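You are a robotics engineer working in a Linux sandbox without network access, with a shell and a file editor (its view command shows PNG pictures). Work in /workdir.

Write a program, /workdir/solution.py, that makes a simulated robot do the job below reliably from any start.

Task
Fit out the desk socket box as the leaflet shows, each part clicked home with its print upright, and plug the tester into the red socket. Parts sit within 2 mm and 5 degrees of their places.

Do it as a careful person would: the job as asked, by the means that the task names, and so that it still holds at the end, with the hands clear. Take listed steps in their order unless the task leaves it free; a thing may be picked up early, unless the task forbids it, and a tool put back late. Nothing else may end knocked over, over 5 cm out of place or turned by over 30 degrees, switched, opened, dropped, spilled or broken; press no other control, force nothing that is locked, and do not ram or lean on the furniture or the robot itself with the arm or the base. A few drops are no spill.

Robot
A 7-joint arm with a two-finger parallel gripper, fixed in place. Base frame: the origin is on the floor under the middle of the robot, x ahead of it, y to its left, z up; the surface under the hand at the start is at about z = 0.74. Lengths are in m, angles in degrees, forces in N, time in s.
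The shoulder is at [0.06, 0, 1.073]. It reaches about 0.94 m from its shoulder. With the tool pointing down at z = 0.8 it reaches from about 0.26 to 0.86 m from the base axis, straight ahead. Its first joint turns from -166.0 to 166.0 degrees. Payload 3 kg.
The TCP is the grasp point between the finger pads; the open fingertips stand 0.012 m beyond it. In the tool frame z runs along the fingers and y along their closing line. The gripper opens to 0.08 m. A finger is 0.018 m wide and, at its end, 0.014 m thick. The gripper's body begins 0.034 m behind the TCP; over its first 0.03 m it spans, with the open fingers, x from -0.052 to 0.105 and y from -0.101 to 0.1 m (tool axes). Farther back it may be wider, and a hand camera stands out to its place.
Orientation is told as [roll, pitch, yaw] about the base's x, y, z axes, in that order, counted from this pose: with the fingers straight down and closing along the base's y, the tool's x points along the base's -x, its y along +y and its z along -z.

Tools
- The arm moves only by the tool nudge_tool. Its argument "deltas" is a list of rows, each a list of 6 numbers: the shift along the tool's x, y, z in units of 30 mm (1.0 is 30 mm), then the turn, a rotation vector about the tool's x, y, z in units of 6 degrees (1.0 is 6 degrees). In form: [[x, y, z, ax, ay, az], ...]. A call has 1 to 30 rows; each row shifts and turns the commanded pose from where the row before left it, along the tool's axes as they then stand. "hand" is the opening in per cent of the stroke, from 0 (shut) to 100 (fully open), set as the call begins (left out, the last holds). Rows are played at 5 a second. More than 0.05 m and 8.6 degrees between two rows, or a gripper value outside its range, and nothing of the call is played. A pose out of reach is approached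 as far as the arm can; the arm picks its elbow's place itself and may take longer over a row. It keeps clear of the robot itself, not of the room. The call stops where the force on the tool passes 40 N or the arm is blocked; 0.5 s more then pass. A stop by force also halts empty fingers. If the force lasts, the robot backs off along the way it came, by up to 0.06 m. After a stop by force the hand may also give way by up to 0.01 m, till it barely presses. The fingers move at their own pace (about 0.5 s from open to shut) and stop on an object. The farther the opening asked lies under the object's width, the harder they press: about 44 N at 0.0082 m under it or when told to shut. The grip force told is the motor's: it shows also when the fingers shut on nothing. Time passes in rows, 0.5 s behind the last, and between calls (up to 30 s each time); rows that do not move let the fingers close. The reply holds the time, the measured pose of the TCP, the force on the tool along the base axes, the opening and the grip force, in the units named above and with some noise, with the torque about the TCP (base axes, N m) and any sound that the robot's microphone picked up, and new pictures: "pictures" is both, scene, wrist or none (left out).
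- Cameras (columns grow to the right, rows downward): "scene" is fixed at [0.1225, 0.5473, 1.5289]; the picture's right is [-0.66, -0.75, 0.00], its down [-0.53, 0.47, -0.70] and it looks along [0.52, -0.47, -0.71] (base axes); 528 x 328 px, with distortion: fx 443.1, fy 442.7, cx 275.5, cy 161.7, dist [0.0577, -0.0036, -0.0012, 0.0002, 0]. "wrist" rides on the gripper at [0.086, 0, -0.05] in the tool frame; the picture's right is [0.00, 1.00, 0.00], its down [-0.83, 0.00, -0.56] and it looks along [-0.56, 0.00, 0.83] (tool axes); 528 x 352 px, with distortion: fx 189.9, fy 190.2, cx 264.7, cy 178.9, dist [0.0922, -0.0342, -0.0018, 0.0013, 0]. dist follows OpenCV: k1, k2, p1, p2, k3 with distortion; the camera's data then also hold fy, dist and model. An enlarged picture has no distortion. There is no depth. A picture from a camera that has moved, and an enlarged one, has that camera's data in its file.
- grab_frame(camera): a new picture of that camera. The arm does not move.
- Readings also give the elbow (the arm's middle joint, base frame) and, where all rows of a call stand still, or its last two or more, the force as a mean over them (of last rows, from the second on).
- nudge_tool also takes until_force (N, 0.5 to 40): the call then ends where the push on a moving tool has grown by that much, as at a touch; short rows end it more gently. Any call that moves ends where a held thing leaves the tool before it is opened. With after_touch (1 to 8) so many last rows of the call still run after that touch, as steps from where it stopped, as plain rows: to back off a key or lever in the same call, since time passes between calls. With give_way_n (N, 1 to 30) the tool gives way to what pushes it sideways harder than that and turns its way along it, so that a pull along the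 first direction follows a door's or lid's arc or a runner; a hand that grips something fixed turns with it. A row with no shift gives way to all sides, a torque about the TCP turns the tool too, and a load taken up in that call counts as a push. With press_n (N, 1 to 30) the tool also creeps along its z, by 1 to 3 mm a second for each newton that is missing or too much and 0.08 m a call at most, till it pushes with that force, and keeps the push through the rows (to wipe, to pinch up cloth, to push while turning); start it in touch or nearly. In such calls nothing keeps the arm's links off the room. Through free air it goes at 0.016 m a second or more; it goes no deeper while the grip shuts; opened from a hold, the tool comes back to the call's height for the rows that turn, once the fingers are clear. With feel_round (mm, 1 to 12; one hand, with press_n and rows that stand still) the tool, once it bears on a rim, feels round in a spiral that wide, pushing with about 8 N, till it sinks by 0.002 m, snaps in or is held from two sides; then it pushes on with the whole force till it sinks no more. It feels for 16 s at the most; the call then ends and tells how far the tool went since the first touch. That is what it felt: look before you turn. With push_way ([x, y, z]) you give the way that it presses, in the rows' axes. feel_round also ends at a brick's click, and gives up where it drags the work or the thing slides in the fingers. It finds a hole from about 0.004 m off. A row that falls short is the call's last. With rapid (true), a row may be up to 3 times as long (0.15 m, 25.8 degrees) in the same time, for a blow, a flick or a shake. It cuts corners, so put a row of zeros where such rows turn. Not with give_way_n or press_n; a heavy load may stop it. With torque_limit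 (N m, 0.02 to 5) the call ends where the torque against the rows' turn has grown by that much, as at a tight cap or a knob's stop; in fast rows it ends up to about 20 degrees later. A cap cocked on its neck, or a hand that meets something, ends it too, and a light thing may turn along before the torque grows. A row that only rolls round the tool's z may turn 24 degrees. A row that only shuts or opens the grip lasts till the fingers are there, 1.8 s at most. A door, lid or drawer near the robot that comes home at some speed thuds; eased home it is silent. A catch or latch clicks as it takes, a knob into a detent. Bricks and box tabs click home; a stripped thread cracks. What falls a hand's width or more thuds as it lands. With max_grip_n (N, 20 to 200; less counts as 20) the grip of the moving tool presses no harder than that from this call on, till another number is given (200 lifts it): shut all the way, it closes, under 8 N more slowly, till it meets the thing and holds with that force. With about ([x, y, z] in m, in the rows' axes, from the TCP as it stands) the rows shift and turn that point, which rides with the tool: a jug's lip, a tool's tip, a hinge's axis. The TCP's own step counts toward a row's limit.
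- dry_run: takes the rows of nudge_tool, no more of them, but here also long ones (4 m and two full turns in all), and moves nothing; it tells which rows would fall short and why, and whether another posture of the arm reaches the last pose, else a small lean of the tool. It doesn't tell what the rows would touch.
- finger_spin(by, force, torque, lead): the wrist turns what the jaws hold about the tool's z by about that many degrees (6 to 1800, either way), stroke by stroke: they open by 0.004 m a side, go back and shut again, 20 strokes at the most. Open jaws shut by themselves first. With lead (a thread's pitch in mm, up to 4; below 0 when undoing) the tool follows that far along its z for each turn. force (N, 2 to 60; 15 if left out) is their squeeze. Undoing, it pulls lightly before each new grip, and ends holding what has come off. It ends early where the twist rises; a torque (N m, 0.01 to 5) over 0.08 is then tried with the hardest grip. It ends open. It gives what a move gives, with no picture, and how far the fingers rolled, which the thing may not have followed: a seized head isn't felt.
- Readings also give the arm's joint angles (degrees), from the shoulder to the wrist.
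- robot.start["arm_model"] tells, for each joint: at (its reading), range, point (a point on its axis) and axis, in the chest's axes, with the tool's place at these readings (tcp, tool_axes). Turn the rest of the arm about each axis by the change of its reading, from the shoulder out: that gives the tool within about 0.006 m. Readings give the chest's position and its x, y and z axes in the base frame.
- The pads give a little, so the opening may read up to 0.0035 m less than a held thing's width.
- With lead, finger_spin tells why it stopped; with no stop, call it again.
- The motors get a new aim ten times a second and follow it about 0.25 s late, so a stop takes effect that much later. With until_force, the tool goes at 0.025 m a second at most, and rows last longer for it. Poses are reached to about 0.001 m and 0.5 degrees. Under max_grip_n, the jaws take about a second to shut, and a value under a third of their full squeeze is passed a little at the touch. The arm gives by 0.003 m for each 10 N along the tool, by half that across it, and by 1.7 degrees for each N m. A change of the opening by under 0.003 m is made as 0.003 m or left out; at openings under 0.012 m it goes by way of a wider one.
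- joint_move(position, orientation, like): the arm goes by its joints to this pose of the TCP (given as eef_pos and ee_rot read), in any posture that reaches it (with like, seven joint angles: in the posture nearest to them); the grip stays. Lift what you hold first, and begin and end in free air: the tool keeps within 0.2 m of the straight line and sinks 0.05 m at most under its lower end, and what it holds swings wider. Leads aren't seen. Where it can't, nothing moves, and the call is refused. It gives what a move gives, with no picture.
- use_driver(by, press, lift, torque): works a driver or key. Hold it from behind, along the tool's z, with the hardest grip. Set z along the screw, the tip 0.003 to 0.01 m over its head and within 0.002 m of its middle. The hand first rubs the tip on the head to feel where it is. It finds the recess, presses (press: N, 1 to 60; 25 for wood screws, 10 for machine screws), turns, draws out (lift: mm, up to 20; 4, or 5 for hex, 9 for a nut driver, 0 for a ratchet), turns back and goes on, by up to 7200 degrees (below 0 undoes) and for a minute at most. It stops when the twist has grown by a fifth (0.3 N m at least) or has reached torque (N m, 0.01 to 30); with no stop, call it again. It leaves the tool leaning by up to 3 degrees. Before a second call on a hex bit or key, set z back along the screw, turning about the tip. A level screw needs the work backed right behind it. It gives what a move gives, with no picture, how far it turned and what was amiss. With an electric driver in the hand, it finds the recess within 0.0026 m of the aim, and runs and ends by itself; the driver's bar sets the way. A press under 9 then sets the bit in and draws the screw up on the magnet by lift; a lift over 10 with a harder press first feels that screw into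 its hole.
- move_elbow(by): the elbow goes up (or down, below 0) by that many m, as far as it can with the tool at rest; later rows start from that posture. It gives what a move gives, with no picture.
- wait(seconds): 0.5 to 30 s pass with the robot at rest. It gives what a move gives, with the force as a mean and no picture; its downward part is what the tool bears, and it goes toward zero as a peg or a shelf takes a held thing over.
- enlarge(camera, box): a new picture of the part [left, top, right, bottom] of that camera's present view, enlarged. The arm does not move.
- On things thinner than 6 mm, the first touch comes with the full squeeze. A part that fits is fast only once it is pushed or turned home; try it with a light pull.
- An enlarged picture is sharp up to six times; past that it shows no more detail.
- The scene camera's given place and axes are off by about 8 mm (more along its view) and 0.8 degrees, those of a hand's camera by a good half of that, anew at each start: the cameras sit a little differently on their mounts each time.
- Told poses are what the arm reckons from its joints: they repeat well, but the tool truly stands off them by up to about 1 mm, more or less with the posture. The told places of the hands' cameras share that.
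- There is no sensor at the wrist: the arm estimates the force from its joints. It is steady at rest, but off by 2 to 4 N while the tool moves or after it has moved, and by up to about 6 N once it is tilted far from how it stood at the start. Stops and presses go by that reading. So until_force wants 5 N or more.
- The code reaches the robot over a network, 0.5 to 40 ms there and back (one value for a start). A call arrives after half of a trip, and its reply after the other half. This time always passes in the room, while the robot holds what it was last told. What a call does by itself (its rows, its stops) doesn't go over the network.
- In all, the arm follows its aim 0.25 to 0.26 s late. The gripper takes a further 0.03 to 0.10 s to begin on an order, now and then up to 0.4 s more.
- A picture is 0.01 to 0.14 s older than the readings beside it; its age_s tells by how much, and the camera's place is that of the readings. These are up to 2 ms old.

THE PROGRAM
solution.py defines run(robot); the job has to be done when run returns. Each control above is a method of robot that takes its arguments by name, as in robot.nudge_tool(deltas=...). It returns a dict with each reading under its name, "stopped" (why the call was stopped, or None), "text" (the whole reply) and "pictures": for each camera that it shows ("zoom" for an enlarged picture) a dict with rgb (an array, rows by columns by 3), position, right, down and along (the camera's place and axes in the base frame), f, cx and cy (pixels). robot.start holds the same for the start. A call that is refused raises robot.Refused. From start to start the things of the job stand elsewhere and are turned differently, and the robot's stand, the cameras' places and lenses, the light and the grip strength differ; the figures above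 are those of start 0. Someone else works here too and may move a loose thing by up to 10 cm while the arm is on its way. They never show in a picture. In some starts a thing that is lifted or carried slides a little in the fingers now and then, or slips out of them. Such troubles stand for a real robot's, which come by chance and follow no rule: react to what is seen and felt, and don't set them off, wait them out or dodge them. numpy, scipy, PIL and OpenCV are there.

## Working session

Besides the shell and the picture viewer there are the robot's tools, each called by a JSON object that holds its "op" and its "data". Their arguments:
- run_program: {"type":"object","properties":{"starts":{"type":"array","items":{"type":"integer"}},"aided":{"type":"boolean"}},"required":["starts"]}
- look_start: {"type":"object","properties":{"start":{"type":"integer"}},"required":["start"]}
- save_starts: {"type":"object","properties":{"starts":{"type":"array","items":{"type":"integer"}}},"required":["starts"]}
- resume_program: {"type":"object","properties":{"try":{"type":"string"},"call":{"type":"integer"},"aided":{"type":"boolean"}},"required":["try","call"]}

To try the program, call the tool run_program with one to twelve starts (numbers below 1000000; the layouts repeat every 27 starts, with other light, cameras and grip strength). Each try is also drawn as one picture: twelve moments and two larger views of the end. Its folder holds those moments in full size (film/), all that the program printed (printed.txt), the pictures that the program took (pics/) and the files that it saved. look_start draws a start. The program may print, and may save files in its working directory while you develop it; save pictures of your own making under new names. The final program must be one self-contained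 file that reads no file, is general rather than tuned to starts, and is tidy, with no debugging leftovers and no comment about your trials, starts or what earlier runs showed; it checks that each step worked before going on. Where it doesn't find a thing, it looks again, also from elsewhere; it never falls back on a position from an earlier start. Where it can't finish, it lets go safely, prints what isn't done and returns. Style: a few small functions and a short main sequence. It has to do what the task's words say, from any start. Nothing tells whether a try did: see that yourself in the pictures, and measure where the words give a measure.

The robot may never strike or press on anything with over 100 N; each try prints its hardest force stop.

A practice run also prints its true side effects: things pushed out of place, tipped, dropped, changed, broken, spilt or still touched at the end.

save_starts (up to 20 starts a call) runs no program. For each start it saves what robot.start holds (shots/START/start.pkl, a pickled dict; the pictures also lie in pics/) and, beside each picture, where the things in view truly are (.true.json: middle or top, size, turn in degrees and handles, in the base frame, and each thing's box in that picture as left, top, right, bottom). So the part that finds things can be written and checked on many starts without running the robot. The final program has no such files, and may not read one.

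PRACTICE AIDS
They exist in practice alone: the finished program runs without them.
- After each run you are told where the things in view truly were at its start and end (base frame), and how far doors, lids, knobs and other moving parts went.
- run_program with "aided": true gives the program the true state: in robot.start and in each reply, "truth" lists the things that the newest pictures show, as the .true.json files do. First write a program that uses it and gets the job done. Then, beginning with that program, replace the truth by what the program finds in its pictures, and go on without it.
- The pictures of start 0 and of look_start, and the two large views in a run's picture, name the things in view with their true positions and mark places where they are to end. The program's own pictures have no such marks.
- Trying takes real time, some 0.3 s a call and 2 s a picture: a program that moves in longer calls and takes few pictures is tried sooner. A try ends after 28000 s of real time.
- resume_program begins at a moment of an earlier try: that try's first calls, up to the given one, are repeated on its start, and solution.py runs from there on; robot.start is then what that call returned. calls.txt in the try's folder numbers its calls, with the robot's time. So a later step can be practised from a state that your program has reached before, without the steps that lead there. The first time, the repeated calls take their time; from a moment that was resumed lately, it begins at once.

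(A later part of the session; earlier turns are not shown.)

```bash
cd /workdir && cat src/30_eye.py src/40_things.py
```

```text
# ---------------------------------------------------------------- pictures

COLOURS = dict(desk=(109, 130, 109), white=(188, 184, 174), red=(152, 50, 46), cream=(200, 189, 165),
               grey=(141, 140, 140), black=(54, 55, 54), yellow=(208, 175, 45), blue=(60, 88, 156),
               orange=(216, 130, 56), wood=(189, 158, 122), metal=(177, 176, 173), paper=(163, 153, 141))
DESK_TONES = [(114, 130, 114), (109, 130, 109), (103, 130, 104), (97, 130, 99)]
DESK_GLOW = np.array([0.95, 1.05, 0.95])


def with_glare(rgb):
    return [rgb + share * (rgb.max() - rgb) for share in ((0, 0.2, 0.35) if np.ptp(rgb) > 90 else (0, 0.2))]


def camera_pose(picture):
    axes = np.c_[picture['right'], picture['down'], picture['along']]
    return pose(Rotation.from_matrix(axes).as_matrix(), picture['position'])


def sample(image, uv):
    """The image's values at pixel places uv (any shape, 2)."""
    flat = np.resize(np.clip(uv, -1, 1e4).astype(np.float32), (uv.size // 2048 + 1, 1024, 2))
    values = cv2.remap(image, flat, None, cv2.INTER_LINEAR, borderMode=cv2.BORDER_REPLICATE)
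    return values.reshape((-1,) + image.shape[2:])[:uv.size // 2].reshape(uv.shape[:-1] + image.shape[2:])


def finger_solids(tool, width):
    pieces = [((0, 7, 2), (9.5, 8, 10.5)), ((0, 14, -22), (13, 13, 15))]
    return [(tool @ shift((np.array(middle) * MM + width / 2 * Y) * [1, side, 1]), np.array(half) * MM)
            for middle, half in pieces for side in (-1, 1)]


def solids_of(things, but=None):
    """The things that have been found, each as a pose and a half size."""
    return [(thing.pose, thing.half) for thing in things if thing is not but and thing.pose is not None]


class View:
    """One enlarged picture of the wrist camera, with the fingers as they then stood."""

    def __init__(self, eye, picture):
        self.eye, self.fingers = eye, finger_solids(eye.arm.tool, eye.arm.width)
        self.told = camera_pose(picture)
        self.f, self.centre = picture['f'], np.array([picture['cx'], picture['cy']]) - 0.5
        self.image = cv2.GaussianBlur(picture['rgb'].astype(np.float32), (0, 0), 0.6)
        self.size = np.array(self.image.shape[1::-1])
        self.likenesses = {}

    @property
    def camera(self):
        return self.told @ self.eye.correction

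    def pixels(self, points):
        """Where points of the camera's own frame are seen."""
        return points[..., :2] / np.maximum(points[..., 2:], 0.005) * self.f + self.centre

    def project(self, points):
        return self.pixels(carry(inverse(self.camera), points))

    def pixel_size(self, point):
        return np.linalg.norm(point - self.camera[:3, 3]) / self.f

    def shows(self, points, clear_of=()):
        """Which points lie in the picture, and outside the outlines of these solids."""
        uv = self.project(points)
        inside = ((uv > 3) & (uv < self.size - 4)).all(-1)
        if clear_of:
            mask = np.zeros(self.size[::-1], np.float32)
            for T, half in clear_of:
                cv2.fillConvexPoly(mask, cv2.convexHull(self.project(carry(T, SIGNS * half)).astype(np.int32)), 1)
            inside &= sample(mask, uv) < 0.5
        return inside

    def likeness(self, colour):
        """From 0 to 1 at each pixel: how well a top face of this colour explains it, against all else."""
        if not self.likenesses:
            pixels = (self.image * self.eye.balance).reshape(-1, 3).T
            power = (pixels ** 2).sum(0) + 1.2e-4 * (pixels.sum(0) + 150) ** 2

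            def misfit(looks, dimmest, brightest):
                looks = np.float32(looks)
                dot, square = looks @ pixels, (looks ** 2).sum(1, keepdims=True)
                light = np.clip(dot / square, dimmest, brightest)
                return (power - light * (2 * dot - light * square)).min(0)

            misfits = {name: misfit(with_glare(np.array(rgb)), 0.55, 1.5) for name, rgb in COLOURS.items()}
            misfits['desk'] = misfit(DESK_TONES, 0.42, 1.6)
            best = np.min([*misfits.values(), misfit(DESK_GLOW * [*COLOURS.values()], 0.15, 0.5)], 0)
            self.likenesses = {name: (best / value).reshape(self.size[::-1]) for name, value in misfits.items()}
        return self.likenesses[colour]

    def bare_desk(self):
        """From 0 to 1 at each pixel: whether it is green, and no darker than what lies round it."""
        red, green, blue = cv2.split(cv2.GaussianBlur(self.image * self.eye.balance, (0, 0), 0.8))
        lit = green > 0.7 * cv2.medianBlur(np.uint8(green.clip(0, 255)), 31)
        return np.clip(((2 * green - red - blue) / (2 * green + 10) - 0.07) / 0.04, 0, 1) * lit


class Eye:
    """The wrist camera. correction is how it truly sits, as seen from its told place."""

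    def __init__(self, robot, arm, desk):
        self.robot, self.arm, self.desk = robot, arm, desk
        self.lens = robot.start['pictures']['wrist']
        self.size = np.array(self.lens['rgb'].shape[1::-1])
        self.mount = inverse(arm.tool) @ camera_pose(self.lens)
        self.correction, self.balance = np.eye(4), np.ones(3, np.float32)

    def enlarge(self, low, high):
        reply = self.robot.enlarge(camera='wrist', box=[int(v) for v in (*low, *high)])
        return View(self, reply['pictures']['zoom'])

    def wide(self):
        return self.enlarge((0, 0), self.size)

    def look(self, points):
        """A picture that these points just fit into."""
        q = carry(inverse(self.arm.tool @ self.mount @ self.correction), points)
        xy = np.clip(q[:, :2] / np.maximum(q[:, 2:], 0.02), -1.3, 1.3)
        square, (k1, k2) = (xy ** 2).sum(1, keepdims=True), self.lens['dist'][:2]
        uv = xy * (1 + k1 * square + k2 * square ** 2) * self.lens['f'] + [self.lens['cx'], self.lens['cy']]
        size = self.size * np.clip((np.ptp(uv, axis=0) / self.size).max(), 0.17, 1)
        low = np.clip((uv.min(0) + uv.max(0) - size) / 2, 0, self.size - size)
        return self.enlarge(low, low + size)

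    def balance_on_desk(self, view):
        pixels = view.image.reshape(-1, 3)
        green = pixels[(pixels[:, 1] > 1.12 * pixels[:, 0]) & (pixels[:, 1] > pixels[:, 2])]
        if len(green) > len(pixels) / 20:
            self.balance = np.float32(COLOURS['desk'] / np.percentile(green, 70, axis=0))

    def tool_pose(self, attitude, point, distance, above_centre=12.0):
        """The tool's pose from which the point is seen, so many degrees above the picture's centre."""
        camera = attitude @ self.mount
        ray = (camera @ turn(X, above_centre))[..., :3, 2]
        return shift(point - distance * ray - camera[..., :3, 3]) @ attitude


# ---------------------------------------------------------------- the things (sizes in mm)

WIDE, NARROW = 18 * MM, 8 * MM
HOLE, INK, ROCKER = 0.22, (24, 24, 24), (45, 115, 68)


def rectangle(x, y, width, height):
    return np.array([[-1, -1], [1, -1], [1, 1], [-1, 1]]) * [width / 2, height / 2] + [x, y]


def disc(x, y, radius, sides=12):
    angles = np.linspace(0, 2 * np.pi, sides, endpoint=False)
    return radius * np.c_[np.cos(angles), np.sin(angles)] + [x, y]


def stack(*levels):
    """The corners of a solid, from its outlines at some heights."""
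    return np.vstack([np.c_[outline, np.full(len(outline), z)] for outline, z in levels])


def chamfered(size, inset, rise):
    x, y, z = size
    full = rectangle(0, 0, x, y)
    return stack((full, z / 2), (full, rise - z / 2), (rectangle(0, 0, x - 2 * inset, y - 2 * inset), -z / 2))


def rounded(size, radius):
    octant = unit(grid([0, 1], [0, 1], [0, 1])[1:]) * radius + np.array(size) / 2 - radius
    return (SIGNS[:, None] * octant).reshape(-1, 3)


def within(outline, points):
    sides, offsets = np.roll(outline, -1, 0) - outline, points[:, None, :2] - outline
    return (sides[:, 0] * offsets[..., 1] > sides[:, 1] * offsets[..., 0]).all(1)


def solid_edges(corners):
    """Each edge of a convex solid, with the normals of the faces that meet there."""
    hull = ConvexHull(corners)
    for face, neighbours in enumerate(hull.neighbors):
        for k, other in enumerate(neighbours):
            normals = hull.equations[[face, other], :3]
            if face < other and normals[0] @ normals[1] < 0.999:
                yield (*corners[np.delete(hull.simplices[face], k)], *normals)


class Mark:
    """A print or a hole in a thing's top. Its colour is one of its own, a shade of the thing's, or none."""

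    def __init__(self, outline, colour=None, rise=0.0, sharp=True):
        self.outline, self.colour, self.rise, self.sharp = outline, colour, rise, sharp


class Thing:
    """A block with its print on top (z), reading upright along y, and its pose once it is found."""

    def __init__(self, name, size, colour, marks=(), body=None, pins=(), dark_foot=False):
        self.name, self.colour, self.marks, self.dark_foot = name, colour, marks, dark_foot
        self.half = np.array(size) / 2 * MM
        self.corners = np.vstack([SIGNS * size / 2, *pins]) * MM
        self.pose, self.last_place, self.fitted = None, None, []
        self.pins = PIN_LENGTH * MM if pins else 0
        self.long = bool(size[0] > 200)
        self.handles = [(self.half, WIDE)] + self.long * [(np.array([30.1, 12, size[2] / 2]) * MM, NARROW)]
        self.attitudes = [Q for Q in QUARTER_TURNS if Q[2, 2] > 0 or not (self.long or colour == 'wood')]
        self.lookalikes = [Q for Q in self.attitudes if abs(abs(Q[:3, :3]) @ size - size).max() < 4.5]
        self.lay_edges(size, [SIGNS * size / 2 if body is None else body, *pins])
        self.lay_skin(np.array(size, float))

    def lay_edges(self, size, solids):
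        edges = [edge for solid in solids for edge in solid_edges(solid)]
        for mark in self.marks:
            loop = stack((mark.outline, size[2] / 2 + mark.rise))
            edges += [(a, b, Z, Z) for a, b in zip(loop, np.roll(loop, -1, 0)) if mark.sharp]
        rows, spacing = [], np.sqrt(max(size)) / 2
        for a, b, *normals in edges:
            count = int(np.linalg.norm(b - a) / spacing + 0.65)
            rows += [((a + (b - a) * (k + 0.5) / count) * MM, unit(b - a), *normals) for k in range(count)]
        self.edges = np.array(rows)

    def lay_skin(self, size):
        """Points all over the faces in a mixed order, with their colours."""
        self.faces, body = [], np.array(COLOURS[self.colour], float)
        self.spacing, inset = np.sqrt(size[0] * size[1]) / 40, min(1.5, size.max() / 32)
        for normal in np.vstack([np.eye(3), -np.eye(3)]):
            ticks = [[n * s / 2] if n else np.linspace(inset - s / 2, s / 2 - inset, int(s / self.spacing) + 1)
                     for n, s in zip(normal, size)]
            points = np.random.default_rng(0).permutation(grid(*ticks))
            colours = np.tile(body, (len(points), 1))
            if self.dark_foot:
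                colours[points[:, 2] < 0] = (73, 75, 78)
            for mark in self.marks if normal[2] > 0 else ():
                inside = within(mark.outline, points)
                colours[inside] = mark.colour * body if np.isscalar(mark.colour) else mark.colour or np.nan
                points[inside, 2] = size[2] / 2 + mark.rise
            known = ~np.isnan(colours[:, 0])
            self.faces.append((normal, points[known] * MM, colours[known]))

    def lose(self):
        if self.pose is not None:
            self.pose, self.last_place = None, self.pose[:3, 3]

    def outline(self, T, margin):
        return carry(T, SIGNS * (abs(self.corners).max(0) + margin))

    def foot(self, T):
        return carry(T, self.corners)[:, 2].min()

    def resting(self, T, floor):
        """T, lifted or lowered until the thing stands on that height."""
        return raised(T, floor - self.foot(T))


BAYS = dict(switch=(-95.1, 23.3), white=(-53.1, 46), red=(0.0, 46), charger=(41.8, 23.4), data=(83.7, 46))
JACK_HOLES = dict(yellow=(-11.2, 3.0), blue=(11.2, 3.0))
PIN_PLACES, PIN_LENGTH = (-9.5, 9.5), 19


def make_module(name, width, colour, marks, dark_foot=False):
    size = (width, 45, 42)
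    return Thing(name, size, colour, marks, chamfered(size, 1.3, 1.9), dark_foot=dark_foot)


def make_jack(colour):
    size = (14.5, 16.5, 30.5)
    marks = [Mark(rectangle(0, 1.6, 11.4, 8), INK), Mark(rectangle(0, -4, 5.6, 3.1), INK)]
    return Thing(colour + ' jack', size, colour, marks, chamfered(size, 1, 1.5))


def make_things():
    holes = [Mark(disc(x, 0, 2.7), HOLE) for x in PIN_PLACES]
    pins = [stack((disc(x, 0, 2.4, 8), -18), (disc(x, 0, 2.4, 8), -34), (disc(x, 0, 1.2, 8), -18 - PIN_LENGTH))
            for x in PIN_PLACES]
    light = (190, 200, 190)
    return dict(
        box=Thing('box', (244, 58, 40), 'metal', [Mark(rectangle(x, 0, w, 46)) for x, w in BAYS.values()]),
        block=Thing('wooden block', (54, 44, 26), 'wood', [Mark(disc(x, 0, 3.05), HOLE) for x in PIN_PLACES]),
        leaflet=Thing('leaflet', (422, 302, 3), 'paper'),
        bezel=Thing('bezel', (244, 58, 12), 'black', [Mark(rectangle(x, 0, w + 0.8, 46.6)) for x, w in BAYS.values()]),
        white=make_module('white socket', 45, 'white', holes, dark_foot=True),
        red=make_module('red socket', 45, 'red', holes, dark_foot=True),
        data=make_module('data module', 45, 'cream',
                         [Mark(rectangle(x, y, 15.1, 17.4), 0.28) for x, y in JACK_HOLES.values()]
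                         + [Mark(rectangle(0, -14, 22, 6), 0.72, sharp=False)]),
        charger=make_module('charger', 22.3, 'grey',
                            [Mark(rectangle(0, 10, 14, 5.7), (20, 25, 40)), Mark(rectangle(0, -2.7, 8.8, 3.5), INK),
                             Mark(rectangle(0, -13.5, 15, 5), 0.62, sharp=False)]),
        switch=make_module('switch', 22.3, 'black',
                           [Mark(rectangle(0, 0, 15.5, 30), ROCKER, 2), Mark(rectangle(0, 7.75, 2, 7.5), light, 2),
                            Mark(disc(0, -7.5, 3.5), light, 2), Mark(disc(0, -7.5, 2.2), ROCKER, 2, sharp=False)]),
        yellow=make_jack('yellow'),
        blue=make_jack('blue'),
        tester=Thing('tester', (38, 34, 36), 'orange',
                     [Mark(rectangle(0, 0, 28, 24), (40, 42, 44), 0.15),
                      Mark(rectangle(0, -6.25, 20, 5.5), (100, 100, 100), sharp=False),
                      *(Mark(disc(x, 5, 2.3), (95, 42, 40), sharp=False) for x in (-8, 0, 8))],
                     rounded((38, 34, 36), 4.8), pins))
```

```bash
cd /workdir && cat src/50_fit.py src/55_tumble.py src/60_desk.py
```

```text
# ---------------------------------------------------------------- fitting models to pictures

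def slack(shifts, turns, axes=np.eye(3)):
    """How firmly a fit holds to its first guess: the leeway in mm and degrees along these axes."""
    return np.kron(np.eye(2), axes.T) / np.r_[np.multiply(shifts, MM), np.radians(turns)][:, None]


FLAT = slack([30, 30, 0.5], [0.1, 0.1, 30])
FREE = slack([30, 30, 15], [20, 20, 30])
MOUNT = slack([4, 4, 4], [0.6, 0.6, 0.6])


def unhidden(origin, points, solids):
    """Which points are seen from origin past the solids, given as (pose, half size)."""
    back, halves = inverse(np.array([T for T, _ in solids])), np.array([half for _, half in solids])[:, None]
    start = carry(back, origin[None])
    way = carry(back, points) - start + 1e-9
    middle, spread = -start / way, halves / abs(way)
    enter, leave = (middle - spread).max(2), (middle + spread).min(2)
    return ~((enter < leave) & (enter < 1) & (leave > 0)).any(0)


def seen(view, thing, T, points):
    """Which of these points of the thing at T the view shows."""
    origin, reach = view.camera[:3, 3], np.linalg.norm(thing.corners, axis=1).max()
    ray, solids = unit(T[:3, 3] - origin), [(T, np.maximum(thing.half - 2.2 * MM, 0))]
    for other, half in view.fingers + solids_of(view.eye.desk.things, thing):
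        offset = other[:3, 3] - origin
        if offset @ offset - (offset @ ray) ** 2 < (reach + np.sqrt(half @ half)) ** 2:
            solids.append((other, half))
    return view.shows(points) & unhidden(origin, points, solids)


class Edges:
    """The points of a thing's edges that a view shows, and where the picture has edges near them."""

    def __init__(self, view, thing, T, place):
        self.view, T = view, T @ shift(place)
        points = carry(T, thing.edges[:, 0])
        normals = thing.edges[:, 2:] @ T[:3, :3].T
        facing = (normals * unit(view.camera[:3, 3] - points)[:, None]).sum(2)
        crease = (normals[:, 0] * normals[:, 1]).sum(1)
        drawn = (facing.min(1) < 0) | (crease < 0.5) | (crease > 0.999) & (facing[:, 0] > 0.2)
        self.model = thing.edges[(facing.max(1) > 0) & drawn & seen(view, thing, T, points)]
        self.model[:, 0] += place
        self.pixel = view.pixel_size(T[:3, 3])

    def drawn(self, T):
        """The points in the picture, with the directions along and across their edges."""
        points = carry(T, self.model[:, 0])
        uv = self.view.project(points)
        along = unit(self.view.project(points + self.model[:, 1] @ T[:3, :3].T * MM) - uv)
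        return uv, along, along[:, ::-1] * [-1, 1]

    def contrast(self, T, offsets, span):
        """For each offset of the thing, how much contrast lies across its edges."""
        step = self.drawn(T)[2] * max(span / self.pixel, 0.8)
        uv = self.view.project(carry(T, self.model[:, 0]) + offsets[:, None])
        jump = np.linalg.norm(sample(self.view.image, uv + step) - sample(self.view.image, uv - step), axis=2)
        return (jump / (jump + 25)).sum(1)

    def match(self, T, reach):
        view, (uv, along, self.across) = self.view, self.drawn(T)
        self.reach = max(reach / self.pixel, 2.0)
        steps = np.arange(-np.ceil(self.reach) - 2, self.reach + 2.1, 0.5 if self.reach < 8 else 1.0)
        lines = uv[:, None] + steps[:, None] * self.across[:, None]
        profile = sample(view.image, lines + np.array([-1.5, 0, 1.5])[:, None, None, None] * along[:, None]).mean(0)
        slope = np.linalg.norm(profile[:, 2:] - profile[:, :-2], axis=2) / (steps[2] - steps[0])
        before, peak, after = slope[:, :-2], slope[:, 1:-1], slope[:, 2:]
        places = steps[2:-2] + (steps[1] - steps[0]) / 2 * (before - after) / np.minimum(before - 2 * peak + after, -1e-6)
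        merit = ((peak >= after) & (peak > before) & (peak > 2.2)) * np.sqrt(np.minimum(peak, 25))
        merit *= np.exp(-(steps[2:-2] / self.reach) ** 2 * 1.5)
        self.found = merit.max(1) > 0
        self.offset = places[np.arange(len(uv)), merit.argmax(1)] * self.found
        self.target = uv + self.offset[:, None] * self.across

    def equations(self, T, tolerance):
        """Weighted misfits, and how they change with the thing's pose and the camera's."""
        camera, points = self.view.camera, carry(T, self.model[:, 0])
        q = carry(inverse(camera), points)
        misfit = ((self.target - self.view.pixels(q)) * self.across).sum(1)
        g = np.c_[self.across, -(self.across * q[:, :2]).sum(1) / q[:, 2]] * self.view.f / q[:, 2:]
        outer = g @ camera[:3, :3].T
        noise = max(np.hypot(0.4, 0.15 * MM / self.pixel), self.reach / 5) * tolerance
        weight = self.found / np.sqrt((noise ** 2 + misfit ** 2) * (1 + len(q) / 40))
        return np.c_[outer, np.cross(points - T[:3, 3], outer), -g, -np.cross(q, g), misfit] * weight[:, None]

    def support(self, T):
        self.match(T, 0.8 * MM)
        return self.found / (1 + (self.offset / np.hypot(0.7, 0.5 * MM / self.pixel)) ** 4)


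def edges_in(views, thing, T):
    """The edges that the views show of a thing at T, and of the parts that are fitted into it."""
    sets = [Edges(view, part, T, place) for view in views for part, place in [(thing, np.zeros(3)), *thing.fitted]]
    return [edges for edges in sets if len(edges.model)]


def improved(T, guess, stiffness, sets, eye=None, tolerance=1.0):
    """One least-squares step for a pose and, given the eye, for that eye's correction too."""
    count, rows = 6, [edges.equations(T, tolerance) for edges in sets]
    rows.append(np.c_[stiffness, np.zeros((6, 6)), -stiffness @ step_between(guess, T)])
    if eye:
        count = 12
        rows.append(np.c_[np.zeros((6, 6)), MOUNT, -MOUNT @ step_between(np.eye(4), eye.correction)])
    rows = np.vstack(rows)
    step = np.linalg.solve(rows[:, :count].T @ rows[:, :count], rows[:, :count].T @ rows[:, 12])
    if eye:
        eye.correction = eye.correction @ moved(np.eye(4), step[6:])
    return moved(T, step[:6])


def slide(thing, T, views, reach, axes=(X, Y)):
    """T, shifted along two axes by up to reach to where the thing's edges meet the most contrast."""
    ticks = np.linspace(-reach, reach, 21)
    offsets = grid(ticks, ticks) @ axes
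    contrast = sum(edges.contrast(T, offsets, reach / 12) for edges in edges_in(views, thing, T))
    return shift(offsets[np.argmax((contrast + 1) * (1 - 0.1 * (offsets ** 2).sum(1) / reach ** 2))]) @ T


def refine(thing, guess, views, stiffness, reach=3 * MM, start=None):
    """The pose near guess at which the thing's edges lie on the pictures' edges."""
    T = guess if start is None else start
    for k, radius in enumerate(np.geomspace(reach, MM, 5)):
        if k in (0, 2):
            sets = edges_in(views, thing, T)
        for edges in sets:
            edges.match(T, radius)
        for _ in range(3):
            T = improved(T, guess, stiffness, sets)
    return T


def calibrate(thing, views):
    """Correct the camera's mount so that all views agree on the thing's pose."""
    guess = T = thing.pose
    sets = []
    for view in views:
        alone = refine(thing, slide(thing, guess, [view], 8 * MM), [view], slack([30, 30, 3], [1, 1, 5]))
        for edges in edges_in([view], thing, alone):
            edges.match(alone, MM)
            sets.append(edges)
    for tolerance in np.geomspace(10, 1, 15):
        T = improved(T, guess, slack([30, 30, 2], [0.1, 0.1, 30]), sets, views[0].eye, tolerance)
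    thing.pose = T


def skin_match(thing, T, views):
    """From 0 to 1: how well the faces show the thing's colour and print, each in its own light."""
    total, weight = 0.0, 1e-9
    for view, (normal, points, colours) in itertools.product(views, thing.faces):
        normal, middle = T[:3, :3] @ normal, carry(T, normal[None] * thing.half)[0]
        facing, pixel = normal @ unit(view.camera[:3, 3] - middle), view.pixel_size(middle)
        if facing < 0.15:
            continue
        share = min(1, facing * (thing.spacing * MM / pixel) ** 2)
        points = carry(T, points[:int(len(points) * share) + 1])
        shown = np.flatnonzero(seen(view, thing, T, points))
        if len(shown) > 5:
            uv, colours = view.project(points[shown]), colours[shown]
            found, plain = sample(view.image, uv) * view.eye.balance, (colours == COLOURS[thing.colour]).all(1)
            light = np.clip(np.median(found.sum(1) / colours.sum(1)), 0.2 + 0.35 * max(normal[2], 0), 1.6)
            error = np.log((found + 25) / (light * colours + 25))
            error -= np.clip(np.median(error, axis=0), -0.4, 0.4)
            match = 1 / (1 + ((error - 0.6 * error.mean(1, keepdims=True)) ** 2).sum(1) / 0.2 ** 2)
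            hue = sample(view.likeness(thing.colour), uv)[plain].mean() if plain.any() and normal[2] > 0.7 else 0.8
            area = facing / share / pixel
            total, weight = total + area * match.sum() * (0.3 + 0.7 * hue), weight + area * len(shown)
    return total / weight


def in_sight(thing, view):
    """Whether the view shows enough of the thing's place to tell if it is there."""
    return sum(len(edges.model) for edges in edges_in([view], thing, thing.pose)) > len(thing.edges) / 4


def edge_match(thing, T, views):
    """From 0 to 1: the share of the thing's edges that the pictures bear out."""
    sets = edges_in(views, thing, T)
    return sum(edges.support(T).sum() for edges in sets) / (sum(len(edges.model) for edges in sets) + 3)


def quality(thing, T, views):
    """From 0 to 1: how well the thing at T explains the pictures."""
    return edge_match(thing, T, views) ** 0.5 * skin_match(thing, T, views) ** 0.5


def print_match(thing, T, views):
    """Above 0 if the views show the print as it would be at T, below 0 if they show that it is not there."""
    _, points, colours = thing.faces[2]
    points, evidence = carry(T, points), []
    for view in views:
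        facing, shown = T[:3, 2] @ unit(view.camera[:3, 3] - points[0]), seen(view, thing, T, points)
        if facing > 0.15 and shown.mean() > 0.5:
            drawn, found = np.log(colours[shown] + 20), np.log(sample(view.image, view.project(points[shown])) + 5)
            drawn, found = drawn - drawn.mean(0), found - found.mean(0)
            correlation = (drawn * found).mean() / np.sqrt((drawn.var() + 1e-6) * (found.var() + 0.05 ** 2))
            evidence.append((correlation - 0.2) * min(1, facing / 0.5))
    return max(evidence, key=abs, default=0)


def better(*fits):
    """The best of some pairs of a quality and a pose."""
    return max(fits, key=lambda fit: fit[0], default=(0.0, None))


def best_of(thing, poses, views):
    return better(*((quality(thing, T, views), T) for T in poses))


def right_way_round(thing, T, views, stiffness=FLAT):
    """The quality and pose of the best among the attitudes that have about the same outline as T."""
    poses = [thing.resting(T @ Q, thing.foot(T)) for Q in thing.lookalikes]
    fits = [best_of(thing, [refine(thing, T, views, stiffness, 4 * MM)], views) for T in poses]
    return max(fits, key=lambda fit: fit[0] * (1 + 0.7 * print_match(thing, fit[1], views)))


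def colour_map(view, thing, places, floor, top):
    """How much each place seems covered by the thing, with its top at that height, and whether the view tells."""
    like = view.likeness(thing.colour)
    low, high = (np.c_[places, np.full(len(places), z)] for z in (floor, top))
    covered = 1 - 0.6 * sample(view.likeness('desk'), view.project(low))
    screens = view.fingers + solids_of(other for other in view.eye.desk.things if other.colour == 'paper')
    return sample(like, view.project(high)) * covered, view.shows(high, screens)


def footprint_kernel(thing, half, yaw, cell):
    count = int((np.hypot(*half[:2]) + 8 * MM) / cell)
    ticks = np.arange(-count, count + 1) * cell
    local = abs(grid(ticks, ticks) @ turn(Z, yaw)[:2, :2])
    outside = (local - half[:2]).max(1)
    inner = np.clip(0.5 - outside / cell, 0, 1)
    ring = (1 - inner) * (outside < 7 * MM)
    if any(mark.colour is None for mark in thing.marks):
        inner *= outside > -6 * MM
    return (inner / inner.sum() - ring / ring.sum()).reshape(len(ticks), -1).astype(np.float32)


def footprints(thing, views, centre, radius, floor, count):
    """The likeliest poses of a thing that rests on the floor height, by its colour alone."""
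    cell, yaws = (3 * MM, np.arange(0, 180, 2.5)) if thing.long else (2 * MM, np.arange(0, 180, 11.25))
    ticks = np.arange(-radius - thing.half.max(), radius + thing.half.max(), cell)
    places, peaks = grid(ticks, ticks) + centre[:2], []
    free = np.ones(len(places), bool)
    for T, half in views[0].eye.desk.obstacles(thing):
        free &= (abs(carry(inverse(T), np.c_[places, np.full(len(places), floor + 6 * MM)])) > half + 2 * MM).any(1)
    for attitude in {abs(Q[2, :3]).argmax(): Q for Q in thing.attitudes}.values():
        half = abs(attitude[:3, :3]) @ thing.half
        top = floor + 2 * half[2]
        maps = [colour_map(view, thing, places, floor, top) for view in views]
        filled = sum(like * shown for like, shown in maps) / np.maximum(sum(shown for _, shown in maps), 1)
        filled = (filled * free).reshape(len(ticks), -1).astype(np.float32)
        if not thing.long and thing.colour != 'black':
            filled = cv2.morphologyEx(filled, cv2.MORPH_CLOSE, cv2.getStructuringElement(cv2.MORPH_ELLIPSE, (11, 11)))
        scores = np.array([cv2.filter2D(filled, -1, footprint_kernel(thing, half, yaw, cell)).ravel() for yaw in yaws])
        best = scores.max(0)
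        for _ in range(count):
            k = best.argmax()
            peaks.append((best[k], shift([*places[k], floor + half[2]]) @ turn(Z, yaws[scores[:, k].argmax()]) @ attitude))
            best[np.linalg.norm(places - places[k], axis=1) < 0.02] = -1
    return [T for score, T in sorted(peaks, key=lambda peak: -peak[0])[:count] if score > 0.1]


def search(thing, views, centre, radius, floor):
    """The quality and pose of the thing, if it rests on the floor height within radius of centre."""
    fits = []
    for T in footprints(thing, views, centre, radius, floor, 3 if thing.long else 5):
        near = sorted(views, key=lambda view: view.pixel_size(T[:3, 3]) / (view.shows(thing.outline(T, 0)).mean() + 0.01))[:2]
        for start in [T, T @ turn(Z, 180)] if thing.long else [T]:
            start = slide(thing, start, near, (18 if thing.long else 6) * MM)
            fits.append((*best_of(thing, [refine(thing, start, near, FLAT)], near), near))
    fits.sort(key=lambda fit: -fit[0])
    return better(*(right_way_round(thing, T, near) for score, T, near in fits[:2] if score > 0.7 * fits[0][0]))


def leaning_pose(leaflet, box, view):
    """The quality and pose of the leaflet, which leans back from a line on the desk behind the box."""
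    x, y, yaw = grid(np.arange(-0.3, 0.3, 0.012), np.arange(0.1, 0.4, 0.008), np.arange(-24, 25, 3)).T
    feet = box.pose @ shift(np.c_[x, y, np.full(len(x), -box.half[2])]) @ turn(Z, yaw)
    poses, rim, score = feet @ turn(X, 60) @ shift(leaflet.half[1] * Y), leaflet.edges[::7, 0] * [1, 1, 0], 0
    for side in (-1, 1):
        points = carry(poses, rim * (1 + side * 7 * MM / leaflet.half))
        paper = sample(view.likeness('paper') - view.likeness('desk'), view.project(points))
        score -= side * (paper * view.shows(points, view.fingers)).sum(1)
    T = refine(leaflet, poses[score.argmax()], [view], FLAT, 10 * MM)
    return edge_match(leaflet, T, [view]), T


def tumbled(thing, views, centre, radius):
    return 0.0, None


# ---------------------------------------------------------------- room on the desk

def body_points():
    """Points on the underside of the gripper's body, its side box and its camera, in the tool's frame."""
    pieces = [([(-22, -34), (0, -34), (22, -34), *grid([-32, 32], [-50, -72, -95])], np.linspace(-103, 103, 17)),
              ([(-40, -43), (-52, -43), (-52, -61), (-52, -80)], (-17, 0, 17)),
              ([(97, -49), (107, -66), (78, -62), (88, -80), (55, -76)], (-22, 0, 22))]
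    return np.array([(x, y, z) for section, across in pieces for x, z in section for y in across]) * MM


def finger_points(width):
    x, y, z, side = grid([-1, 0, 1], [0, 0.5, 1], [12, 5, -2, -9, -17, -25, -34], [-1, 1]).T
    root = np.clip((4 - z) / 38, 0, 1)
    return np.c_[x * (9 + 3 * root), side * (y * (14 + 12 * root) + width / 2 / MM), z] * MM


BODY = body_points()
ARM_RADIUS = 0.06


class Desk:
    """The desk's height, the things on it, and a map of where it is bare (above 0) or cluttered (below)."""
    CELL = 3 * MM
    TICKS = np.arange(-270, 271) * CELL

    def __init__(self, things):
        self.things, self.height, self.frame, self.walls = things, DESK_GUESS, np.eye(4), []
        self.bare = np.zeros((len(self.TICKS),) * 2, np.float32)

    def settle_on(self, box):
        self.frame = raised(box.pose, -box.half[2])
        self.height = self.frame[2, 3]

    def note(self, view):
        points = carry(self.frame, grid(self.TICKS, self.TICKS, [2 * MM]))
        shown = view.shows(points, view.fingers + [(T, half + 4 * MM) for T, half in solids_of(self.things)])
        bare = sample(view.bare_desk(), view.project(points[shown]))
        self.bare.ravel()[shown] = self.bare.ravel()[shown] / 2 + bare - 0.5

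    def bareness(self, points):
        local = (points - self.frame[:3, 3]) @ self.frame[:3, :3]
        return sample(self.bare, (local[..., 1::-1] - self.TICKS[0]) / self.CELL)

    def find_walls(self):
        """A wall may stand wherever the desk is not seen to go on, but for the robot's side."""
        self.walls = []
        for axis, side in ((0, -1), (0, 1), (1, 1)):
            bare, cluttered = (self.bare > 0.2).sum(1 - axis), (self.bare < -0.2).sum(1 - axis)
            extent = (side * self.TICKS)[(bare > 15) & (bare > cluttered)].max(initial=0.3)
            self.walls.append((self.frame @ shift(np.eye(3)[axis] * side * (extent + 1)), np.ones(3)))

    def obstacles(self, but):
        """The solids to keep clear of. The leaflet counts with the space behind it."""
        solids = list(self.walls)
        for thing in self.things:
            if thing is not but and thing.pose is not None:
                low, high = thing.corners.min(0), thing.corners.max(0)
                if thing.name == 'leaflet':
                    low, high = low - [0.01, 0, 0.15], high + [0.01, 0.01, 0.003]
                if thing.name == 'box':
                    low, high = low - 4 * MM * X, high + 4 * MM * X
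                solids.append((thing.pose @ shift((low + high) / 2), (high - low) / 2))
        return solids

    def distances(self, points, but=None):
        """From each point to the desk's top and to each obstacle near by, along a new first axis."""
        result, flat = [points[..., 2] - self.height], points.reshape(-1, 3)
        middle, spread = flat.mean(0), np.linalg.norm(np.ptp(flat, axis=0)) / 2 + 0.1
        for T, half in self.obstacles(but):
            if np.linalg.norm(T[:3, 3] - middle) < spread + np.linalg.norm(half):
                beyond = np.maximum(abs((points - T[:3, 3]) @ T[:3, :3]) - half, 0)
                result.append(np.sqrt((beyond ** 2).sum(-1)))
        return np.array(result)

    def crowding(self, tools, width, thing):
        """For each tool pose, a cost that grows as the hand nears anything but the thing it is for."""
        fingers = carry(tools, finger_points(width))
        room = np.minimum(self.distances(fingers, thing).min(-1, keepdims=True).reshape(-1, len(tools)), 1)
        body = self.distances(carry(tools, BODY), thing).min(-1) - 3 * MM
        cost = np.exp(-room / (3 * MM)).sum(0) + 2 * np.exp(-body / (8 * MM)).sum(0)
        on_clutter = ((self.bareness(fingers) < -0.2) & (fingers[..., 2] < self.height + 9 * MM)).any(1)
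        blocked = (room[0] < 1.5 * MM) | (room[1:] < 1.2 * MM).any(0) | (body < 3 * MM).any(0)
        return np.where(blocked, np.inf, cost + 4 * on_clutter)
```

```bash
cd /workdir && cat src/70_plan.py src/80_cell.py src/85_find.py
```

```text
# ---------------------------------------------------------------- planning a move of one part

PAD = grid(np.linspace(-7.5, 7.5, 5), [0], np.linspace(-6.5, 10.5, 6)) * MM
TILTS = (0, 10, -10, 20, -20, 30, -30, 40, -40, 45, 50)
Plan = collections.namedtuple('Plan', 'cost grip span opening goal')


class Goal(collections.namedtuple('Goal', 'seat host entry cost', defaults=(None, 0, 0))):
    """A pose for a part: on the desk, or in the frame of a host that it goes into by the depth entry."""

    @property
    def pose(self):
        return self.host.pose @ self.seat if self.host else self.seat


def levelled(T):
    """The four quarter turns that bring a frame's z nearest to upright."""
    return QUARTER_TURNS[np.argsort(-(T @ QUARTER_TURNS)[:, 2, 2], kind='stable')[:4]]


def tilt_of(tool):
    return np.degrees(np.arctan2(tool[..., 2, 0], -tool[..., 2, 2]))


def grasps(thing, T):
    """For each attitude of the hand to a thing at T, a plan with a choice of grips: tool poses in its frame."""
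    for Q, (half, play) in itertools.product(levelled(T), thing.handles):
        half = half @ abs(Q[:3, :3])
        if half[1] > 0.031:
            continue
        along = np.linspace(-1, 1, 7) * min(half[0] * 0.75, 15 * MM)
        places = grid(along, [0], half[2] + np.arange(-12, 8, 1.5) * MM)
        for tilt in TILTS:
            grips = shift(places) @ hand_turn(0, tilt)
            overlap = (np.clip((half - abs(carry(grips, PAD))) / (3 * MM) + 0.5, 0, 1)).prod(2).mean(1)
            roomy = (abs(carry(grips, BODY)) > half + 5 * MM).any(2).all(1) & (overlap > 0.15)
            costs = 2.5 * (1 - np.minimum(overlap / 0.8, 1)) ** 2 + (places[:, 0] / 0.025) ** 2 + (tilt / 60) ** 2
            if roomy.any():
                yield Plan(costs[roomy] + 3 * abs(Q[2, 1]), Q @ grips[roomy], 2 * half[1], 2 * half[1] + play, None)


class Planner:
    """Chooses how to take a part, and where to put it next."""

    def __init__(self, kinematics, desk):
        self.kinematics, self.desk = kinematics, desk

    def strain(self, tool, thing):
        """The cost of the arm's posture at this tool pose and above it."""
        posture, low = self.kinematics.solve(tool)
        if posture is None:
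            return np.inf
        above, high = self.kinematics.solve(raised(tool, 0.09), posture)
        room = self.desk.distances(self.kinematics.forward(posture[None])[1][0], thing).min() - ARM_RADIUS
        if above is None or abs(above - posture).max() > 50 or room < 0.015:
            return np.inf
        return (low + high) / 4 + np.exp(-room / 0.02)

    def picks(self, thing, T):
        """The ways to take the thing at T, cheapest first."""
        found = []
        for pick in grasps(thing, T):
            for opening, extra in ((pick.opening, 0), (pick.span + NARROW, 0.5)):
                total = pick.cost + extra + self.desk.crowding(T @ pick.grip, opening, thing)
                if total.min() < 4:
                    break
            if np.isfinite(total.min()):
                strain = self.strain(T @ pick.grip[total.argmin()], thing)
                found.append(pick._replace(cost=total + strain, opening=opening))
        return sorted((pick for pick in found if np.isfinite(pick.cost.min())), key=lambda pick: pick.cost.min())

    def best(self, thing, picks, goals, tilts=(-50, 50)):
        """The cheapest plan that takes the thing to one of the goals, or None."""
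        best = Plan(np.inf, None, 0, 0, None)
        for pick, goal in sorted(itertools.product(picks, goals), key=lambda pair: pair[0].cost.min() + pair[1].cost):
            if pick.cost.min() + goal.cost >= best.cost:
                break
            tools = goal.pose @ pick.grip
            if tilts[0] - 1 <= tilt_of(tools[0]) <= tilts[1] + 1 and abs(tools[0, 2, 1]) < 0.5:
                total = pick.cost + goal.cost + self.desk.crowding(tools, pick.span + NARROW, thing)
                k = total.argmin()
                if total[k] < best.cost:
                    plan = pick._replace(cost=total[k] + self.strain(tools[k], thing), grip=pick.grip[k], goal=goal)
                    best = plan if plan.cost < best.cost else best
        return best if best.goal else None

    def stands(self, thing, T, block):
        """Goals on the block at which the thing is a quarter turn nearer to upright. Pins go into its holes."""
        if T[2, 2] < -0.7:
            return [Goal(thing.resting(turn(Z, yaw) @ turn(axis, 90), block.half[2]), block)
                    for yaw in range(0, 360, 30) for axis in (X, Y)]
        return [Goal(raised(turn(Z, yaw), block.half[2] + thing.half[2]), block, thing.pins)
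                for yaw in range(0, 360, 180 if thing.pins else 30)]

    def spots(self, thing, T):
        """Goals on bare desk, in easy reach, at which the thing rests on the same side as at T."""
        side, goals = inverse(levelled(T)[0]), []
        radii, angles = grid(np.arange(0.42, 0.71, 0.04), np.arange(-60, 105, 4)).T
        places = self.kinematics.shoulder * [1, 1, 0] + radii[:, None] * turn(Z, angles)[:, :3, 0]
        half = abs(side[:3, :3]) @ thing.half
        patch = grid(*(np.linspace(-h - 0.025, h + 0.025, int(h / 0.004) + 9) for h in half[:2]), [0])
        for yaw in range(0, 360, 30):
            flat = shift(places + self.desk.height * Z) @ turn(Z, yaw)
            fits = (self.desk.bareness(carry(flat, patch)) > 0.2).all(1)
            if fits.any():
                room = self.desk.distances(carry(flat[fits], patch[::3]), thing)[1:].min((0, 2), initial=1)
                costs = 4 * np.exp(-room / 0.03) + 2 * np.linalg.norm(places[fits, :2] - T[:2, 3], axis=1)
                costs += ((radii[fits] - 0.58) / 0.1) ** 2
                goals += [Goal(thing.resting(flat[fits][k] @ side, self.desk.height), cost=costs[k])
                          for k in np.argsort(costs)[:3] if room[k] > 0]
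        return goals

    def onward(self, thing, T, picks, homes, block):
        """A plan that fits the thing if it stands upright at T, or else turns it up on the block."""
        if T[2, 2] > 0.7:
            return self.best(thing, picks, homes, (-10, 20))
        return self.best(thing, picks, self.stands(thing, T, block), (0 if thing.pins and T[2, 2] > -0.7 else -50, 50))

    def next_move(self, thing, homes, block):
        """The plan for the thing as it lies. Where it lies badly, it is first moved to a better spot."""
        picks = self.picks(thing, thing.pose)
        direct = self.onward(thing, thing.pose, picks, homes, block)
        if direct and direct.cost < 6:
            return direct
        spots = self.spots(thing, thing.pose)
        for _ in range(12):
            aside = self.best(thing, picks[:4], spots)
            if not aside:
                break
            then = self.onward(thing, aside.goal.pose, self.picks(thing, aside.goal.pose), homes, block)
            if then and then.cost < min(6.5, direct.cost - 1.5 if direct else np.inf):
                return aside
            spots = [spot for spot in spots if gap(spot.pose, aside.goal.pose)[1] > 1]
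        if not direct:
            raise Setback(f'there is no way to take the {thing.name}')
        return direct


# ---------------------------------------------------------------- getting about

class Cell:
    """The robot at its desk."""

    def __init__(self, robot):
        self.things = make_things()
        self.arm = Arm(robot)
        self.desk = Desk(self.things.values())
        self.eye = Eye(robot, self.arm, self.desk)
        self.kinematics = self.arm.kinematics
        self.planner = Planner(self.kinematics, self.desk)
        self.held, self.grip, self.origin = None, None, None
        self.fixed = [self.things['box'], self.things['leaflet']]
        scene = camera_pose(robot.start['pictures']['scene'])
        self.work_bearing = bearing(scene[:3, 3] - scene[:3, 2] * (scene[2, 3] - DESK_GUESS) / scene[2, 2]
                                    - self.kinematics.shoulder)

    def loose(self):
        return [thing for thing in self.things.values() if thing not in self.fixed and thing is not self.held]

    def hand_points(self):
        load = [carry(inverse(self.grip), self.held.corners)] if self.held else []
        return np.vstack([BODY, finger_points(self.arm.width), *load])

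    def room(self, postures):
        """The least distance of the arm, the hand and its load from anything, at each posture."""
        tools, balls = self.kinematics.forward(postures)
        return np.minimum(self.desk.distances(carry(tools, self.hand_points()), self.held).min((0, 2)),
                          self.desk.distances(balls, self.held).min((0, 2)) - ARM_RADIUS)

    def aloft(self, tool, height):
        return raised(tool, max(0, self.desk.height + height - carry(tool, self.hand_points())[:, 2].min()))

    def drawn_in(self, tool):
        angle = bearing(tool[:3, 3] - self.kinematics.shoulder)
        place = self.kinematics.shoulder * [1, 1, 0] + 0.5 * turn(Z, angle)[:3, 0] + (self.desk.height + 0.25) * Z
        return shift(place) @ hand_turn(bearing(tool[:3, 1]) - 90)


def swing_is_clear(cell, start, end):
    postures = np.linspace(start, end, 24)
    path = cell.kinematics.forward(postures)[0][:, :3, 3]
    stray = np.linalg.norm(path - np.linspace(path[0], path[-1], 24), axis=1).max()
    room = cell.room(postures)
    return stray < 0.19 and path[:, 2].min() > min(path[[0, -1], 2]) - 0.04 and room.min() > min(0.022, *room[[0, -1]] - MM)


def route(cell, target, detour, height):
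    """Poses and postures that lead from above the hand to above the target. None unless all is clear."""
    here, solve = cell.arm.aim, cell.kinematics.solve
    start, end = cell.aloft(here, height), cell.aloft(target, height)
    between = [[], [cell.drawn_in(moved(start, step_between(start, end) / 2))],
               [cell.drawn_in(start), cell.drawn_in(end)]][detour]
    postures = [solve(start, cell.arm.posture)[0], *(solve(T)[0] for T in between), solve(end, solve(target)[0])[0]]
    if not detour and postures[0] is None:
        start, postures[0] = here, cell.arm.posture
    if all(q is not None for q in postures) and all(swing_is_clear(cell, *pair) for pair in zip(postures, postures[1:])):
        return list(zip([start, *between, end], postures))
    return None


def reach(cell, target):
    """Up, across and down to the target. False if there is no way."""
    arm = cell.arm

    def straight(T):
        return gap(arm.aim, T)[0] < MM or arm.glide(T)

    for detour, height in itertools.product((0, 1, 2), (0.085, 0.12, 0.17)):
        way = route(cell, target, detour, height)
        if way:
            if straight(way[0][0]) and all(arm.swing(T, q) for T, q in way[1:]) and straight(target):
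                return True
            require(not arm.stopped, f'the arm was stopped: {arm.stopped}')
    return False


def travel(cell, target):
    require(reach(cell, target), 'there is no clear way for the arm')


def reach_any(cell, tools, costs):
    """Go to the tool pose that costs least, counting the arm's strain and its way. False if none is in reach."""
    choices = []
    for tool, cost in zip(tools, costs):
        posture, strain = cell.kinematics.solve(tool) if np.isfinite(cost) else (None, cost)
        if posture is not None and cell.room(posture[None])[0] > 0.03:
            choices.append((cost + strain / 2 + abs(posture - cell.arm.posture).max() / 250, tool))
    return any(reach(cell, tool) for _, tool in sorted(choices, key=lambda choice: choice[0])[:4])


# ---------------------------------------------------------------- finding things

DOUBTFUL, FOUND, SURE = 0.5, 0.6, 0.72
NEAR_BOX = ((-0.2, -0.045), (0, -0.045), (0.22, -0.045))
FAR_FROM_BOX = ((0.3, -0.2), (0.3, 0.08), (-0.25, 0.08), (-0.2, -0.2))


def overview(cell, point):
    """A picture of the desk round a point, from high up."""
    angle = bearing(point - cell.kinematics.shoulder)
    yaws, tilts = grid([0, -20, 20], [17, 8, 26, -2, -15]).T
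    tools = cell.eye.tool_pose(hand_turn(angle + yaws, tilts), point, 0.52)
    require(reach_any(cell, tools, abs(yaws) / 20 + abs(tilts - 17) / 9), 'a viewpoint is out of reach')
    return cell.eye.enlarge(cell.eye.size * [0.13, 0], cell.eye.size * [0.87, 0.74])


def look_round(cell, outline, distance, sides):
    """Pictures of these points, with the hand turned and tilted by about the angles of each side."""
    centre = outline.mean(0)
    for yaw, tilt in sides:
        yaws, tilts = grid([0, -15, 15, -30, 30], [0, 10, -10, -20]).T
        attitudes = hand_turn(bearing(centre - cell.kinematics.shoulder) + yaw + yaws, tilt + tilts)
        if reach_any(cell, cell.eye.tool_pose(attitudes, centre, distance), abs(yaws) / 15 + abs(tilts) / 10):
            yield cell.eye.look(outline)


def find_box(cell):
    """Find the box and the leaflet behind it. Gives the picture in which the box was found."""
    box, leaflet = cell.fixed
    for turned in (-7, -35, 20, -20, 5):
        point = cell.kinematics.shoulder * [1, 1, 0] + 0.62 * turn(Z, cell.work_bearing + turned)[:3, 0] + DESK_GUESS * Z
        with setbacks_told():
            view = overview(cell, point)
            cell.eye.balance_on_desk(view)
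            rough = search(box, [view], point, 0.35, DESK_GUESS)[1]
            require(rough is not None, 'the box is not in view')
            close = cell.eye.look(box.outline(rough, 0.04))
            score, T = search(box, [close], rough[:3, 3], 0.02, DESK_GUESS)
            require(score > FOUND, 'the box is not in view')
            box.pose = T
            score, T = leaning_pose(leaflet, box, view)
            require(score > 0.4, 'the leaflet is not in view')
            leaflet.pose = T
            return close
    raise Setback('the box and its leaflet were not found')


def measure_box(cell, first_view):
    """Look at the box from several sides, to learn its pose and how the camera sits on the hand."""
    box, views = cell.things['box'], [first_view]
    outline = box.outline(raised(box.pose, 0.005), 0.015)
    for view in look_round(cell, outline, 0.22, ((0, 25), (-90, 0), (0, -20), (90, 0))):
        views.append(view)
        calibrate(box, views)
    require(len(views) > 2, 'the box cannot be seen from near by')
    calibrate(box, views)
    cell.desk.settle_on(box)


def find_loose(cell, things, views, centre, radius):
    """Give each of the things its pose, if the views show it on the desk. The surest is settled first."""
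    for thing in things:
        thing.lose()
    fits = {thing: search(thing, views, centre, radius, cell.desk.height) for thing in things}
    for thing in sorted(things, key=lambda thing: -fits[thing][0]):
        score, T = fits[thing]
        if score > FOUND and cell.desk.distances(T[None, :3, 3])[1:].min(initial=1) < 4 * MM:
            score, T = search(thing, views, centre, radius, cell.desk.height)
        thing.pose = T if score > FOUND else None
    for view in views:
        cell.desk.note(view)


def survey(cell, places):
    """Look for all that is missing, from above these places round the box. Gives the pictures."""
    views = []
    for point in carry(cell.desk.frame, np.c_[places, np.zeros(len(places))]):
        with setbacks_told():
            views.append(overview(cell, point))
    require(views, 'the desk cannot be looked over')
    find_loose(cell, [thing for thing in cell.loose() if thing.pose is None], views, cell.desk.frame[:3, 3], 0.55)
    cell.desk.find_walls()
    return views


def hunt(cell, thing, place):
    """Look for a thing round a place, from three sides. It may lie on top of others, or lean on them."""
    centre, radius = np.r_[place[:2], cell.desk.height + 0.02], 0.12 + thing.half.max()
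    views = list(look_round(cell, centre + SIGNS * [radius, radius, 0.02], 0.3, ((0, 10), (100, 5), (-100, 5))))
    if views:
        score, T = search(thing, views, centre, radius, cell.desk.height)
        if score < SURE and len(views) > 1:
            score, T = better((score, T), tumbled(thing, views, centre, radius))
        thing.pose = T if score > DOUBTFUL else None


def hiding_places(cell, thing):
    """Where a missing thing was last, where pictures of the whole desk hint at it, and on top of the box."""
    if thing.last_place is not None:
        yield thing.last_place
    for places in (NEAR_BOX, FAR_FROM_BOX):
        views = survey(cell, places)
        if thing.pose is not None:
            return
        for T in footprints(thing, views, cell.desk.frame[:3, 3], 0.55, cell.desk.height, 2):
            yield T[:3, 3]
    yield from carry(cell.desk.frame, np.outer([-0.08, 0.08], X))


def recheck(cell, centre):
    """Find anew those loose things round the centre that are no longer where they were."""
    view, gone = cell.eye.look(centre + SIGNS * [0.12, 0.12, 0.01]), []
    for thing in cell.loose():
        T = thing.pose
        if T is not None and np.linalg.norm(T[:3, 3] - centre) < 0.08 + thing.half.max():
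            if in_sight(thing, view) and quality(thing, refine(thing, T, [view], FLAT), [view]) < DOUBTFUL - 0.1:
                gone.append(thing)
    find_loose(cell, gone, [view], centre, 0.2)


def faces_shown(cell, thing, poses, cameras):
    """For each camera place, whether it sees the print of the thing in each of these poses."""
    normals, prints = poses[:, :3, 2], carry(poses, (thing.half[2] + MM) * Z[None])[:, 0]
    others = solids_of(cell.things.values(), thing)
    return np.array([((unit(camera - prints) * normals).sum(1) > 0.35) & unhidden(camera, prints, others)
                     for camera in cameras]).reshape(-1, len(poses))


def next_viewpoint(cell, thing, views, unsure):
    """Go where faces are seen that may bear the print, or, if unsure, to a new side. False if none is needed."""
    centre, before = thing.pose[:3, 3], np.reshape([view.camera[:3, 3] for view in views], (-1, 3))
    poses = np.array([thing.pose, *(thing.pose @ Q for Q in thing.lookalikes)])
    unseen = ~faces_shown(cell, thing, poses, before).any(0)
    if not (unsure or unseen[0]):
        return False
    yaws, tilts = grid(np.arange(0, 360, 20), [-28, -14, 0, 15]).T
    tools = cell.eye.tool_pose(hand_turn(yaws, tilts), centre, 0.17 + thing.half.max())
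    cameras, others = (tools @ cell.eye.mount)[:, :3, 3], solids_of(cell.things.values(), thing)
    news = faces_shown(cell, thing, poses, cameras) & unseen
    clear = np.array([unhidden(camera, thing.outline(thing.pose, -2 * MM), others).mean() for camera in cameras])
    repeated = (unit(cameras - centre) @ unit(before - centre).T).max(1, initial=0.7)
    costs = 4 * (1 - clear) + 10 * repeated - 2 * news[:, 0] - 3 * news.sum(1) / max(unseen.sum(), 1) + abs(tilts) / 30
    return reach_any(cell, tools, np.where(news.any(1) | unsure, costs, np.inf))


def inspect(cell, thing):
    """Look at a thing from close by, until it is clear how it lies and which face bears its print."""
    views, score = [], 0
    while len(views) < 5 and next_viewpoint(cell, thing, views, score < SURE and len(views) < 3):
        if not views:
            recheck(cell, thing.pose[:3, 3])
            require(thing.pose is not None, f'the {thing.name} is no longer where it was')
        views.append(cell.eye.look(thing.outline(thing.pose, 0.015)))
        score, T = right_way_round(thing, refine(thing, slide(thing, thing.pose, views, 6 * MM), views, FLAT), views)
        if score < SURE and len(views) > 1:
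            score, T = better((score, T), tumbled(thing, views, thing.pose[:3, 3], 0.02))
        thing.pose = T
    if score < DOUBTFUL:
        thing.lose()
        raise Setback(f'the {thing.name} is not where it seemed to be')


def locate(cell, thing):
    """Know the thing's pose, wherever it has got to."""
    places = hiding_places(cell, thing)
    while True:
        if thing.pose is not None:
            with setbacks_told():
                return inspect(cell, thing)
            thing.lose()
        place = next(places, None)
        if place is not None:
            hunt(cell, thing, place)
        require(place is not None or thing.pose is not None, f'the {thing.name} is not to be seen')
```

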